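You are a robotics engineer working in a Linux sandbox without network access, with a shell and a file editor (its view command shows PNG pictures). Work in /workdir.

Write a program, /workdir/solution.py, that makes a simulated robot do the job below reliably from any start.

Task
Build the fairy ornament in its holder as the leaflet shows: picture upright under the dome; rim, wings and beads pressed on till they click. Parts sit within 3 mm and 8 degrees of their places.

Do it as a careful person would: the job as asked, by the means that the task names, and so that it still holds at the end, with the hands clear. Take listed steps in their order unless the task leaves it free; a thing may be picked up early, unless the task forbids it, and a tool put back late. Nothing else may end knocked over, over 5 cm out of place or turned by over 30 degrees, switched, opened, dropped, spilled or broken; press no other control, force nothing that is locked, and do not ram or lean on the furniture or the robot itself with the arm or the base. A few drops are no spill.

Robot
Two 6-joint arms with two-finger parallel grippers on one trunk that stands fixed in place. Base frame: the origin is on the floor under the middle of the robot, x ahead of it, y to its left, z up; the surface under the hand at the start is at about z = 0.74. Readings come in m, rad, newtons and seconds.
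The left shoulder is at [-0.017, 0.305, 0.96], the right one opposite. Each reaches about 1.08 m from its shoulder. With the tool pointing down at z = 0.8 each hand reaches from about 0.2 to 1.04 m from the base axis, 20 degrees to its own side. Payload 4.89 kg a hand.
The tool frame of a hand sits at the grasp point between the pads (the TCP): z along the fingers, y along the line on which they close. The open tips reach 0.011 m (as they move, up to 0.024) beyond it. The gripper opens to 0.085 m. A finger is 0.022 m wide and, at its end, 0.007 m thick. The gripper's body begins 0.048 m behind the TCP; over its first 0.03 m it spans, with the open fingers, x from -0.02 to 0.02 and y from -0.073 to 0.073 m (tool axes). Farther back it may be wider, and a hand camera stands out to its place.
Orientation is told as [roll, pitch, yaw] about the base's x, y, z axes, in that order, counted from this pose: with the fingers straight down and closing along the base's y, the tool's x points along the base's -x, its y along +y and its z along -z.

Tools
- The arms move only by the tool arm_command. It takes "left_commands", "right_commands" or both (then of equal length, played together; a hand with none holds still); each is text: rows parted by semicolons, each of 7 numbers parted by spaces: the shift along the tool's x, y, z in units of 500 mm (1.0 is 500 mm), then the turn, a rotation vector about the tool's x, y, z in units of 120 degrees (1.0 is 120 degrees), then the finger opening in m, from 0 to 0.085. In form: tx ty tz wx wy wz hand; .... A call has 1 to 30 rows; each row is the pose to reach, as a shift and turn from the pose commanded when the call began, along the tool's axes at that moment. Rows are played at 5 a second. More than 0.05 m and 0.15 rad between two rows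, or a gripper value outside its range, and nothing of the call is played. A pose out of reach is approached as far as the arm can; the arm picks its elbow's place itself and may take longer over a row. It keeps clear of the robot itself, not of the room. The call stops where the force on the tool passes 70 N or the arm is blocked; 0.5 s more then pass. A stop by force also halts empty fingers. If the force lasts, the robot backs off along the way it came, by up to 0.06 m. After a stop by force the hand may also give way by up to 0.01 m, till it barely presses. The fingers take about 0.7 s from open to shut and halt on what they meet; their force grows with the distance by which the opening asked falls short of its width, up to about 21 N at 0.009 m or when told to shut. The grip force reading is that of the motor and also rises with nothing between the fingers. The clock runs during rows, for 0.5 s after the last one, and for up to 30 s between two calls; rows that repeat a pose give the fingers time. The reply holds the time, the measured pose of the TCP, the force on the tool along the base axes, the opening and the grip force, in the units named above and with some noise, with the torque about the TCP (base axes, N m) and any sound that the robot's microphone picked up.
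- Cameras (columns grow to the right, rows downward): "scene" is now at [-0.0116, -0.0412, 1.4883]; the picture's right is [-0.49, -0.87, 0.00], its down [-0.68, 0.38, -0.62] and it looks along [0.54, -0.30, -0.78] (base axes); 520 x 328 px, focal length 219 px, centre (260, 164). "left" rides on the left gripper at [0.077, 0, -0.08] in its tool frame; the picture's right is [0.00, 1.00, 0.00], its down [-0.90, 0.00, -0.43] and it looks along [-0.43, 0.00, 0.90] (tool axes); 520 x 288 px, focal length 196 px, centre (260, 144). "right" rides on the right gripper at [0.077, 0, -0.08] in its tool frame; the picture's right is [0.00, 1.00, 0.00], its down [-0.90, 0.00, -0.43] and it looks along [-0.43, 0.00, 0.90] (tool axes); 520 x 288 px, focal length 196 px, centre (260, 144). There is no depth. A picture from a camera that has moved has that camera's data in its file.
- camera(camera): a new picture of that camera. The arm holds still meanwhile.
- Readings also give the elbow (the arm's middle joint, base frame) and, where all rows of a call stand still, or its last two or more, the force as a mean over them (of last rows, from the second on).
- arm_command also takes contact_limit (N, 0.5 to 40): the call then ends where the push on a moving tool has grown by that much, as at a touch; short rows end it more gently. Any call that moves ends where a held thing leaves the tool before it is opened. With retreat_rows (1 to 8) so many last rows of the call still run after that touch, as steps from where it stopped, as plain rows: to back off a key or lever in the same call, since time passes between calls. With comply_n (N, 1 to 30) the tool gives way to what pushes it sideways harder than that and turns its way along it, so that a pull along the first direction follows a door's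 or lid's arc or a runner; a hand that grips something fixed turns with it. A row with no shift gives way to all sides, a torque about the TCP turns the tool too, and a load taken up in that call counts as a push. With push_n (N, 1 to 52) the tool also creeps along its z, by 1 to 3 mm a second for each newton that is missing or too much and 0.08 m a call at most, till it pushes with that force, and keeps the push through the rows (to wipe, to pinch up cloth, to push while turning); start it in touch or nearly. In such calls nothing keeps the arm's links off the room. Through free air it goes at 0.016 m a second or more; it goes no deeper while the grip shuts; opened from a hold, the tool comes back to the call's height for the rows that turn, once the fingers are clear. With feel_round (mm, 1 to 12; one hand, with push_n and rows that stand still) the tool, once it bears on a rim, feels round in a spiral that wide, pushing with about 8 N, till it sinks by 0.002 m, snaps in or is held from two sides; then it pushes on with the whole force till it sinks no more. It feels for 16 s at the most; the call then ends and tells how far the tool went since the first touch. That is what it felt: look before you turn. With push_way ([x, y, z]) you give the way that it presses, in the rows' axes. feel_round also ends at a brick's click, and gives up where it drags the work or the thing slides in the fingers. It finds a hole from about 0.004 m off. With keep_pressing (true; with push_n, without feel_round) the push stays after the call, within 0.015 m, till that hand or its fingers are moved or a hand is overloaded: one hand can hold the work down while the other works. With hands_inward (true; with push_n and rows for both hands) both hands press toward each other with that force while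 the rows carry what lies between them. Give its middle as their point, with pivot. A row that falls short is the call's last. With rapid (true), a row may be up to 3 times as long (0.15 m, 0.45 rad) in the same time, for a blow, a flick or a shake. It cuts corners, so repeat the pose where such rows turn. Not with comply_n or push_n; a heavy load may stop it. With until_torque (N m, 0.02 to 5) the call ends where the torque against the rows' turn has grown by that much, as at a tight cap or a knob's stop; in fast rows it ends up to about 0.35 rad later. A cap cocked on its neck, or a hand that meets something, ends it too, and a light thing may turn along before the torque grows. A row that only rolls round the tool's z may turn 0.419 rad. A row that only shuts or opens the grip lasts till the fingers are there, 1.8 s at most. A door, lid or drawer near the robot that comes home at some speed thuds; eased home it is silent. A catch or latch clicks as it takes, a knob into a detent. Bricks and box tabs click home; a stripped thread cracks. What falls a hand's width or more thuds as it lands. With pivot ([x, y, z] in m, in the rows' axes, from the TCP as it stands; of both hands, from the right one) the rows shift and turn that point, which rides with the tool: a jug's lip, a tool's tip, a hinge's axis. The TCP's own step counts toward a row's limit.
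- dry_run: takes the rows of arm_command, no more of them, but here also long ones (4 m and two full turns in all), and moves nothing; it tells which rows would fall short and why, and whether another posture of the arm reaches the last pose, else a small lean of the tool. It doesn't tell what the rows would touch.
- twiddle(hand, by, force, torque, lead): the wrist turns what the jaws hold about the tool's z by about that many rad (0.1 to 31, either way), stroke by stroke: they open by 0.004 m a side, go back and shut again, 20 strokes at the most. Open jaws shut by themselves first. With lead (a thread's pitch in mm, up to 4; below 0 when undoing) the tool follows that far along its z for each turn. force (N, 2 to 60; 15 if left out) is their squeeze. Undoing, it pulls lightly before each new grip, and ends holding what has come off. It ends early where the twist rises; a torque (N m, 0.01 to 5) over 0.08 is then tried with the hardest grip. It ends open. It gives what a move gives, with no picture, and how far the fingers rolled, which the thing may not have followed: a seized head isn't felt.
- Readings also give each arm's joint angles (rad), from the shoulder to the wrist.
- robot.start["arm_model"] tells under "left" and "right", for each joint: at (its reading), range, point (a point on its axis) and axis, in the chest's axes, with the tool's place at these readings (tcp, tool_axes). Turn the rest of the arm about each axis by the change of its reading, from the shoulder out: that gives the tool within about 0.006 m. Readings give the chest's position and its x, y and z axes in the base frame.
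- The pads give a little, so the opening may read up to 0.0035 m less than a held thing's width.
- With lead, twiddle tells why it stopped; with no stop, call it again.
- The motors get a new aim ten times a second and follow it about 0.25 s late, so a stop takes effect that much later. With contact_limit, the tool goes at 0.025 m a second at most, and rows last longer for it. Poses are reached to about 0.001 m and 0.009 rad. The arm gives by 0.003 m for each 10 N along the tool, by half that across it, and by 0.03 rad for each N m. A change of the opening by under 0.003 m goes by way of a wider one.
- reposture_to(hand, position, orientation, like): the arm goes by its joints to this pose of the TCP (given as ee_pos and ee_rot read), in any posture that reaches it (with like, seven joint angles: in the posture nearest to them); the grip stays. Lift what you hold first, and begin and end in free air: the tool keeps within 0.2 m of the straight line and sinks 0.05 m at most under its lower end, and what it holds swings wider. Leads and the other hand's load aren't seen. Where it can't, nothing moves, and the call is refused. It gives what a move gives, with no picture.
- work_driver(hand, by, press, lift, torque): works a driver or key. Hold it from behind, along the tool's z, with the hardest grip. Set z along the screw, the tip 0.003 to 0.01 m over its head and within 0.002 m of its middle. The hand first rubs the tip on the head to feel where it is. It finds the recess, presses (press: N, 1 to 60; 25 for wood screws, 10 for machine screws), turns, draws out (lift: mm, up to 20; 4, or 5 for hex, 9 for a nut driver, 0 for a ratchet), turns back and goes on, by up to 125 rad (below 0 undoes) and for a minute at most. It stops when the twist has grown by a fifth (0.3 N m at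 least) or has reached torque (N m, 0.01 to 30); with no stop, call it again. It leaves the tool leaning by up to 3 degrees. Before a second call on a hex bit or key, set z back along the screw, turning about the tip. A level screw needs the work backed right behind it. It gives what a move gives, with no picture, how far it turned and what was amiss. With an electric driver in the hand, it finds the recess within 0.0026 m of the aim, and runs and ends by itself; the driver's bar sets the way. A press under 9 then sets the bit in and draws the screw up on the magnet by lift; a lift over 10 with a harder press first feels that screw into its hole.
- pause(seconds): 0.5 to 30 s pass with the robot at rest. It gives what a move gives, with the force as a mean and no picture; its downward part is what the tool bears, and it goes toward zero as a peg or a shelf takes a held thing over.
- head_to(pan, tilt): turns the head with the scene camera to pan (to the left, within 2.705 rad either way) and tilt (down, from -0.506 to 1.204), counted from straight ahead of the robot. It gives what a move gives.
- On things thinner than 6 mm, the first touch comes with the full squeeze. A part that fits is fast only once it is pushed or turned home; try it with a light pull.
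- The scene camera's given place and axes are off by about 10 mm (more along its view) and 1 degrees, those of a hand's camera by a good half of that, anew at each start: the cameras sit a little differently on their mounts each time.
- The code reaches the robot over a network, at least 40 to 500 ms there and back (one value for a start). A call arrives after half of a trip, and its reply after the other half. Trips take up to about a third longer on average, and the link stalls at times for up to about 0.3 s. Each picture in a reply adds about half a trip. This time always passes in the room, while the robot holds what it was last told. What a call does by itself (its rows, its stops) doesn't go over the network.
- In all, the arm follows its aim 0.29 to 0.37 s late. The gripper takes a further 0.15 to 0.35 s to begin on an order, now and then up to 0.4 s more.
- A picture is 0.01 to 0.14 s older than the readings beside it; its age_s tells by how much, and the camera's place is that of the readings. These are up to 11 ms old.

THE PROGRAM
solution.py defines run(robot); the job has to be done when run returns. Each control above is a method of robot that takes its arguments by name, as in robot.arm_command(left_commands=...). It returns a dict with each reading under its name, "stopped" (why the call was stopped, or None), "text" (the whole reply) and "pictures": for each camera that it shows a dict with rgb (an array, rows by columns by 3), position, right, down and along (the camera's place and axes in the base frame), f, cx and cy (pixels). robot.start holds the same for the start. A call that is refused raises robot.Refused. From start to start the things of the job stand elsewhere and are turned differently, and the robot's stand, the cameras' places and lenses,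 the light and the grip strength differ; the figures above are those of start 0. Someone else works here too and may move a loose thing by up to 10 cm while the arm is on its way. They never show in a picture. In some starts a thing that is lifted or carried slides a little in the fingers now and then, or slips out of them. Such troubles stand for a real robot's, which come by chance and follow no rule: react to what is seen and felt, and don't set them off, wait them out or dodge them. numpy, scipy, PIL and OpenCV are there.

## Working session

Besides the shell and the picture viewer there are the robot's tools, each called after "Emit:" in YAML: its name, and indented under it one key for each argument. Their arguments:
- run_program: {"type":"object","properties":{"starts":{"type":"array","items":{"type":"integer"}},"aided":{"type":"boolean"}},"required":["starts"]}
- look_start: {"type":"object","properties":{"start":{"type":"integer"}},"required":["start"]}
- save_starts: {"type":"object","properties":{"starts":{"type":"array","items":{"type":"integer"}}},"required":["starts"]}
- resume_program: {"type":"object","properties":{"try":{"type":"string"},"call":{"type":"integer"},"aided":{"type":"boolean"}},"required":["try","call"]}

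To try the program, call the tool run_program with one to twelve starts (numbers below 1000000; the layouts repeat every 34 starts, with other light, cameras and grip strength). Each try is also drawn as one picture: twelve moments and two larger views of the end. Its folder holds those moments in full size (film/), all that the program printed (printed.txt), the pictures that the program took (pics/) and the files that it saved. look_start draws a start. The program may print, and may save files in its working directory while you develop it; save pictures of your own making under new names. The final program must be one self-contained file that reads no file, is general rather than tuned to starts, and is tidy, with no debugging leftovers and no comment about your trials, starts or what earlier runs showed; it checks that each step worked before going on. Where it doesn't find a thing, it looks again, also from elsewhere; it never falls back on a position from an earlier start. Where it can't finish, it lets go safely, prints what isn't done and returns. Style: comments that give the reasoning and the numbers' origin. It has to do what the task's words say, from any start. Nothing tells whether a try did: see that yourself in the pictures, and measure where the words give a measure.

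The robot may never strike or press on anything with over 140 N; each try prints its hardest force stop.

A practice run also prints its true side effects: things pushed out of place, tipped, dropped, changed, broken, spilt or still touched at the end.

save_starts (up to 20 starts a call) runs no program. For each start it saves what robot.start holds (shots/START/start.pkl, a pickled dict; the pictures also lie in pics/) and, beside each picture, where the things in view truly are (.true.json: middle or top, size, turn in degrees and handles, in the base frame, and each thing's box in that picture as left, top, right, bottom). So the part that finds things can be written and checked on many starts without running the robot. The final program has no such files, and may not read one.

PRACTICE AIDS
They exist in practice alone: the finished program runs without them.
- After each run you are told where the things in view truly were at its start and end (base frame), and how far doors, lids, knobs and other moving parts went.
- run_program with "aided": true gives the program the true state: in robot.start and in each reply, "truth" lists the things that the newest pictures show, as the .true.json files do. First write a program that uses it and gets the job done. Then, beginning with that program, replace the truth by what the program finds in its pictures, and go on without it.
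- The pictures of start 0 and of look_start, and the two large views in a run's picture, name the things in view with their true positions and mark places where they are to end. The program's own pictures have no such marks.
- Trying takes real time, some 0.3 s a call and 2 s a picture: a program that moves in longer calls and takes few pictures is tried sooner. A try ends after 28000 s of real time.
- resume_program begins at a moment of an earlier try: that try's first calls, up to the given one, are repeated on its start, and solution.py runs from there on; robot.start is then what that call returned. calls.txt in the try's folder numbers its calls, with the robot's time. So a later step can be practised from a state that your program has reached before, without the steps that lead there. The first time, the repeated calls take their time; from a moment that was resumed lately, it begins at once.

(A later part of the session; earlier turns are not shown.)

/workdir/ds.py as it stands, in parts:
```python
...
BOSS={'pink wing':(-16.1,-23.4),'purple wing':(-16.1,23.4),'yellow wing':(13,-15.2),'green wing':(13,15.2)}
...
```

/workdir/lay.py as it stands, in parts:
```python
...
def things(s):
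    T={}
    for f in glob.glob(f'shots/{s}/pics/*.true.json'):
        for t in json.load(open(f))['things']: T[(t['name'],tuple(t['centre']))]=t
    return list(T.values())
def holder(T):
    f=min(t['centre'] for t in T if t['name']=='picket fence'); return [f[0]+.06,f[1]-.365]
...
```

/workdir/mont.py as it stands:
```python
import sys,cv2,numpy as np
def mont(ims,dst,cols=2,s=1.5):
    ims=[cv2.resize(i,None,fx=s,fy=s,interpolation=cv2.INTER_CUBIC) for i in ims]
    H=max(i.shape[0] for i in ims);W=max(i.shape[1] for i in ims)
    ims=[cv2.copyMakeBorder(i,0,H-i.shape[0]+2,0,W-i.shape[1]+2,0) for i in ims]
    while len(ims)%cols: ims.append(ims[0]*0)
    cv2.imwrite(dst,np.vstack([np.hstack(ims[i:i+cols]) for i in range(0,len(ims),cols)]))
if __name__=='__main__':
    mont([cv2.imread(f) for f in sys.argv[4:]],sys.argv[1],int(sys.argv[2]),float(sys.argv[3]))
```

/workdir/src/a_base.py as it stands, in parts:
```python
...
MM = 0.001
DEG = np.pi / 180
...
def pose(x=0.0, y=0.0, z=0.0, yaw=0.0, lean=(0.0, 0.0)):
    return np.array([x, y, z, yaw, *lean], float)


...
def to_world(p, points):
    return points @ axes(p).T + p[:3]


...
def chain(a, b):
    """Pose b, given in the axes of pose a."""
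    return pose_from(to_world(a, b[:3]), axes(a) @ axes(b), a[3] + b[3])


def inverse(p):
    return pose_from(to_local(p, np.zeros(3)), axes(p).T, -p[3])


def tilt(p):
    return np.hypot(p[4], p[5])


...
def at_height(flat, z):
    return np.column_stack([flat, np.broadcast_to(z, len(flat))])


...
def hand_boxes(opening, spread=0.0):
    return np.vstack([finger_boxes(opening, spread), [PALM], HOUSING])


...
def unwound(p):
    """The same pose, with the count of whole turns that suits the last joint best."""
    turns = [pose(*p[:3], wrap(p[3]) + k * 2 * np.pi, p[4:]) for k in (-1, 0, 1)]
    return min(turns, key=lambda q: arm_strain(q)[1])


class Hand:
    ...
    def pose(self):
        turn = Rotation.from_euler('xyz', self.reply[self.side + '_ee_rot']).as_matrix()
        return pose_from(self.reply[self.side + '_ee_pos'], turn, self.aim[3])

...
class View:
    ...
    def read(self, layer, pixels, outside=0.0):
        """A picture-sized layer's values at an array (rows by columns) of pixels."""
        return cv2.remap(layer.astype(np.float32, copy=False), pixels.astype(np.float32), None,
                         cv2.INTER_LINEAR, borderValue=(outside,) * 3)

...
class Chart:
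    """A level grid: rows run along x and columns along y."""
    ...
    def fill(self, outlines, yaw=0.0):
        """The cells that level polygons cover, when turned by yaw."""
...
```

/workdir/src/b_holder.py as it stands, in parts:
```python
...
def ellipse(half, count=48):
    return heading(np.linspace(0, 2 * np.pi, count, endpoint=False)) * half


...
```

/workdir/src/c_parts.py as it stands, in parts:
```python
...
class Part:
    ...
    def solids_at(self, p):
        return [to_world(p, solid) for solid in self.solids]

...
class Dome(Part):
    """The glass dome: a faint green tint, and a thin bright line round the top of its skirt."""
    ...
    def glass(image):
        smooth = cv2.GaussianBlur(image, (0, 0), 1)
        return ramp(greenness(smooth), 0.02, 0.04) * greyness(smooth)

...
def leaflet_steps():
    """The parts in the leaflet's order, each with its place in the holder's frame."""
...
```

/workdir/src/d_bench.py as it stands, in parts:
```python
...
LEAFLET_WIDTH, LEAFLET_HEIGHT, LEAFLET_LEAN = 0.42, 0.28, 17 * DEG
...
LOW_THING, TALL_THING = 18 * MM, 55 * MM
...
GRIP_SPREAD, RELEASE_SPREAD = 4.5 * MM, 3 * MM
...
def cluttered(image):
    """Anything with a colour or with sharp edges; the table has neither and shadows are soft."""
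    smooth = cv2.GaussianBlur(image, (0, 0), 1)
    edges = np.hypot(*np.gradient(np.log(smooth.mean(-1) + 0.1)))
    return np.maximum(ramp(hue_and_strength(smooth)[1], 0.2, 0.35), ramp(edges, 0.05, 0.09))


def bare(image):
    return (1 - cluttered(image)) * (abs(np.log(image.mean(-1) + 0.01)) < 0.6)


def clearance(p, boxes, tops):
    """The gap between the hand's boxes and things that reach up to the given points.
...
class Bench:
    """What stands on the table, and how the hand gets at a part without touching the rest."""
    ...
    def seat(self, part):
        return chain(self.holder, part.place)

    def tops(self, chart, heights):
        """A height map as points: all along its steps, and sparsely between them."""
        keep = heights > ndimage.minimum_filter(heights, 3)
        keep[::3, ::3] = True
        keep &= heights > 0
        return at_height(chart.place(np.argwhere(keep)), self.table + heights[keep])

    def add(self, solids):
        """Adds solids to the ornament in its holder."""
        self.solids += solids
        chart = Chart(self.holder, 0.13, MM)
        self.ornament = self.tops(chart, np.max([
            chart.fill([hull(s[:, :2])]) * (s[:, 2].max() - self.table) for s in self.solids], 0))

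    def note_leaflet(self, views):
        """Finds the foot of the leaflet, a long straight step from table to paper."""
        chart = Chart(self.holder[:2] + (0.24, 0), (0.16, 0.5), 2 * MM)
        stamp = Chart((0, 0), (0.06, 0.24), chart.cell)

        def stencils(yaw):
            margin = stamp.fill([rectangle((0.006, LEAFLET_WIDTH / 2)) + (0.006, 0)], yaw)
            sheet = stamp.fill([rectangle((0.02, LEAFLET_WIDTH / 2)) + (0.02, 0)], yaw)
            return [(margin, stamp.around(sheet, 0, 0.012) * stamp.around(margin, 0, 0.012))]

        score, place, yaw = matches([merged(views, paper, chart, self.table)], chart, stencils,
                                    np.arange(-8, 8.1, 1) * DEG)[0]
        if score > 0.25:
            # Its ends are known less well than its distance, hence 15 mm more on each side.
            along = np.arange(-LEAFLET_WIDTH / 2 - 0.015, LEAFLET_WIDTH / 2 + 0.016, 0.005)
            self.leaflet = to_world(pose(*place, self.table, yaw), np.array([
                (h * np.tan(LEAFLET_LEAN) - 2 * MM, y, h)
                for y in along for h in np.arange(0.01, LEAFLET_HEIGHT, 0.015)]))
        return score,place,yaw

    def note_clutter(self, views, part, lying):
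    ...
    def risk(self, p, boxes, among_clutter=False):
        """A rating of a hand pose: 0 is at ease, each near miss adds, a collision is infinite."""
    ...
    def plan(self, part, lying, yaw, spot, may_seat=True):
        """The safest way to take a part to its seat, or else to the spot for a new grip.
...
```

View /workdir/v/a.png

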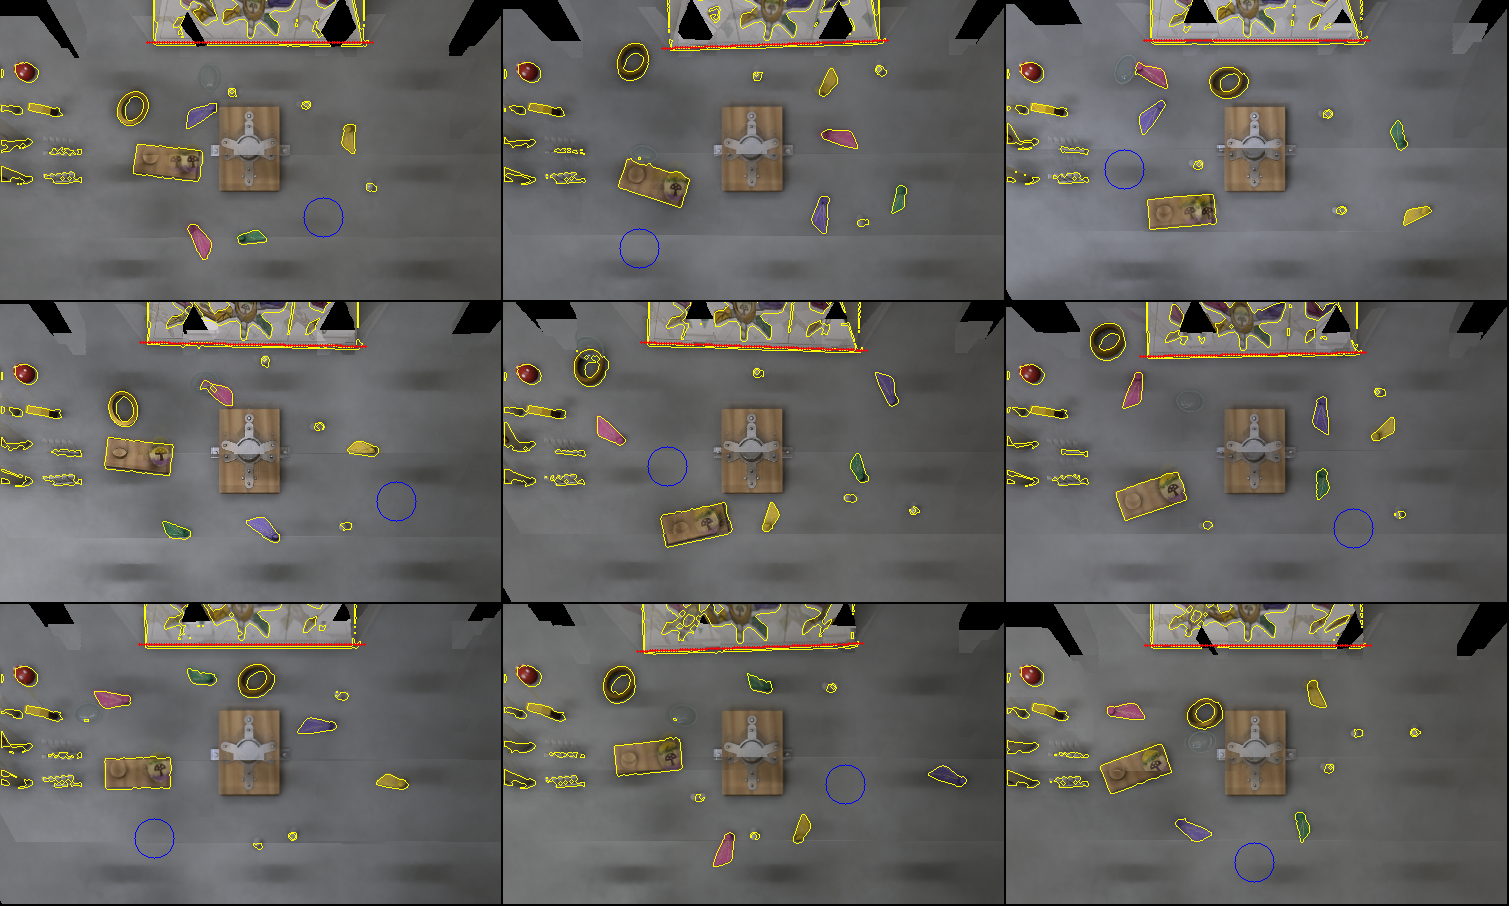

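```bash
cd /workdir && python3 - <<'E'
d=open('src/d_bench.py').read()
d=d.replace("        return score,place,yaw\n","")
d=d.replace("(h * np.tan(LEAFLET_LEAN) - 2 * MM, y, h)","(h * np.tan(LEAFLET_LEAN) - 6 * MM, y, h)")
d=d.replace("# Its ends are known less well than its distance, hence 15 mm more on each side.","# For safety it is taken as 6 mm nearer and 15 mm wider on each side.")
d=d.replace("    return (1 - cluttered(image)) * (abs(np.log(image.mean(-1) + 0.01)) < 0.6)","    return ((1 - np.maximum(cluttered(image), Dome.glass(image)))\n            * (abs(np.log(image.mean(-1) + 0.01)) < 0.6))")
open('src/d_bench.py','w').write(d)
E
cat > t14.py <<'E'
from ds import *
import lay
rng=np.random.default_rng(int(sys.argv[1]))
NM={'oval':'dusted clay oval','dome':'glass dome','rim':'brass rim'}
for s in range(int(sys.argv[1]),34,2):
    T=lay.things(s); H=lay.holder(T); b=Bench(pose(*H,.758))
    b.leaflet=np.array([(H[0]+.195+h*.3,H[1]+y,.74+h) for y in np.arange(-.23,.23,.005) for h in np.arange(.01,.28,.015)])
    out=[]; t0=time.time(); n=0
    for part in leaflet_steps():
        C=[t for t in T if t['name']==NM.get(part.name,'pearl bead' if 'bead' in part.name else part.name)]
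        if C:
            t=C[0]; T.remove(t); n+=1
            p=pose(*t['centre'][:2],.74 if part.name!='oval' else .758,rng.uniform(-3.14,3.14))
            if t['name'] in BOSS: p[:2]=to_world(p,np.r_[BOSS[t['name']],0]*MM)[:2]
            if part.name=='dome' and t['centre'][2]>.755: p[2]=.755
            ch=Chart(p,.13,.002); m=np.zeros(ch.shape)
            for o in T:
                if o['name']!='ornament back': m=np.maximum(m,ch.fill([to_world(pose(*o['centre'],o['yaw']*DEG),at_height(ellipse(np.array(o['size'][:2])/2),0))]))
            b.clutter=b.tops(ch,m*LOW_THING)
            try:
                pl=b.plan(part,p,0,np.array([min(H[0]-.1,.7),H[1]-.2]))
                put=unwound(chain(pl.goal,inverse(pl.held))); bx=hand_boxes(pl.width,GRIP_SPREAD)
                r=b.risk(pl.pick,bx,True); r2=b.risk(put,hand_boxes(pl.width,RELEASE_SPREAD))
                if not pl.final or r>2.5 or r2>2.5: out.append('%s%s r%.1f/%.1f lean%.0f'%(part.name[:6],'' if pl.final else ' ASIDE',r,r2,tilt(pl.pick)/DEG))
                if s<2: print('   ',part.name,round(pl.pick[3]/DEG),round(put[3]/DEG),round(r,2),round(r2,2),'gap',round(clearance(put,hand_boxes(pl.width,RELEASE_SPREAD),b.ornament)*1000,1),pl.held[:3]*1000)
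            except Trouble as e: out.append('!!'+str(e))
        b.add(part.solids_at(b.seat(part)))
    print(s,'%.1fs/part'%((time.time()-t0)/n),*out,sep=' | ',flush=True)
E
export OMP_NUM_THREADS=1; python3 t14.py 0 > o0.txt & python3 t14.py 1 > o1.txt; wait; cat o0.txt o1.txt
```

```text
    oval 49 0 1.92 1.05 gap 3.9 [  0.     0.   -23.58]
    dome -83 0 9.99 1.05 gap 3.9 [  0.     0.   -23.58]
    rim 15 0 0.0 1.0 gap 4.0 [  0.     0.   -23.94]
    pink wing 81 -105 0.0 0.86 gap 4.4 [  0.     0.   -29.22]
    purple wing 23 -90 0.0 0.76 gap 4.5 [  0.     0.   -29.22]
    yellow wing 89 -60 0.03 0.82 gap 4.4 [  0.     0.   -29.22]
    green wing -67 -105 0.0 0.7 gap 4.7 [  0.     0.   -29.22]
    top bead -7 0 0.0 1.3 gap 3.4 [  0.     0.   -28.03]
    upper tail bead 1 0 0.0 1.3 gap 3.4 [  0.     0.   -28.03]
    lower tail bead 7 0 0.0 0.8 gap 4.4 [  0.     0.   -28.03]
0 | 3.3s/part | dome r10.0/1.1 lean0
2 | 2.9s/part | pink w ASIDE r0.0/0.0 lean8 | !!the hand has no room at the upper tail bead or at its place
4 | 2.7s/part | oval ASIDE r0.0/0.0 lean0 | rim r2.9/1.0 lean0
6 | 2.3s/part | dome r5.5/2.5 lean0 | rim ASIDE r0.2/0.0 lean8
8 | 2.1s/part
10 | 2.5s/part
12 | 1.8s/part | oval ASIDE r2.0/0.0 lean0
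14 | 2.3s/part | oval r2.6/1.1 lean0 | dome ASIDE r0.9/0.0 lean16 | green  ASIDE r1.2/0.0 lean8
16 | 2.4s/part
18 | 2.8s/part | rim ASIDE r0.0/0.0 lean24
20 | 2.9s/part
22 | 3.0s/part
24 | 2.7s/part | purple r0.8/2.6 lean0
26 | 2.8s/part
28 | 2.3s/part | !!the hand has no room at the rim or at its place
30 | 2.2s/part | pink w r2.8/1.0 lean0
32 | 2.4s/part
    oval 4 0 2.0 1.05 gap 3.9 [  0.     0.   -23.58]
    rim -18 0 0.0 1.0 gap 4.0 [  0.     0.   -23.94]
    pink wing -53 75 0.0 0.8 gap 4.4 [  0.     0.   -29.22]
    yellow wing 37 105 0.0 0.85 gap 4.4 [  0.     0.   -29.22]
    green wing 47 75 0.0 0.67 gap 4.7 [  0.     0.   -29.22]
    top bead -2 0 0.0 1.3 gap 3.4 [  0.     0.   -28.03]
    upper tail bead -3 0 0.0 1.3 gap 3.4 [  0.     0.   -28.03]
1 | 3.0s/part | !!the hand has no room at the purple wing or at its place
3 | 2.6s/part
5 | 3.0s/part | !!the hand has no room at the rim or at its place
7 | 2.6s/part | dome ASIDE r2.5/0.0 lean32
9 | 2.5s/part
11 | 2.0s/part
13 | 2.4s/part | dome r3.8/1.1 lean0
15 | 2.2s/part | dome ASIDE r0.0/0.0 lean0 | rim ASIDE r0.0/0.0 lean8
17 | 2.1s/part | !!the hand has no room at the pink wing or at its place
19 | 2.3s/part | dome ASIDE r0.0/0.0 lean0
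21 | 2.4s/part | oval r2.6/1.1 lean0 | dome ASIDE r0.0/0.0 lean16 | purple ASIDE r2.4/0.0 lean8
23 | 3.2s/part | dome ASIDE r7.1/0.0 lean16 | top be r3.8/1.3 lean0
25 | 2.8s/part
27 | 2.7s/part | oval r2.6/1.1 lean0
29 | 3.0s/part | dome ASIDE r0.0/0.0 lean0
31 | 2.0s/part | dome ASIDE r5.6/0.0 lean32 | rim ASIDE r0.2/0.0 lean16
33 | 2.1s/part
```

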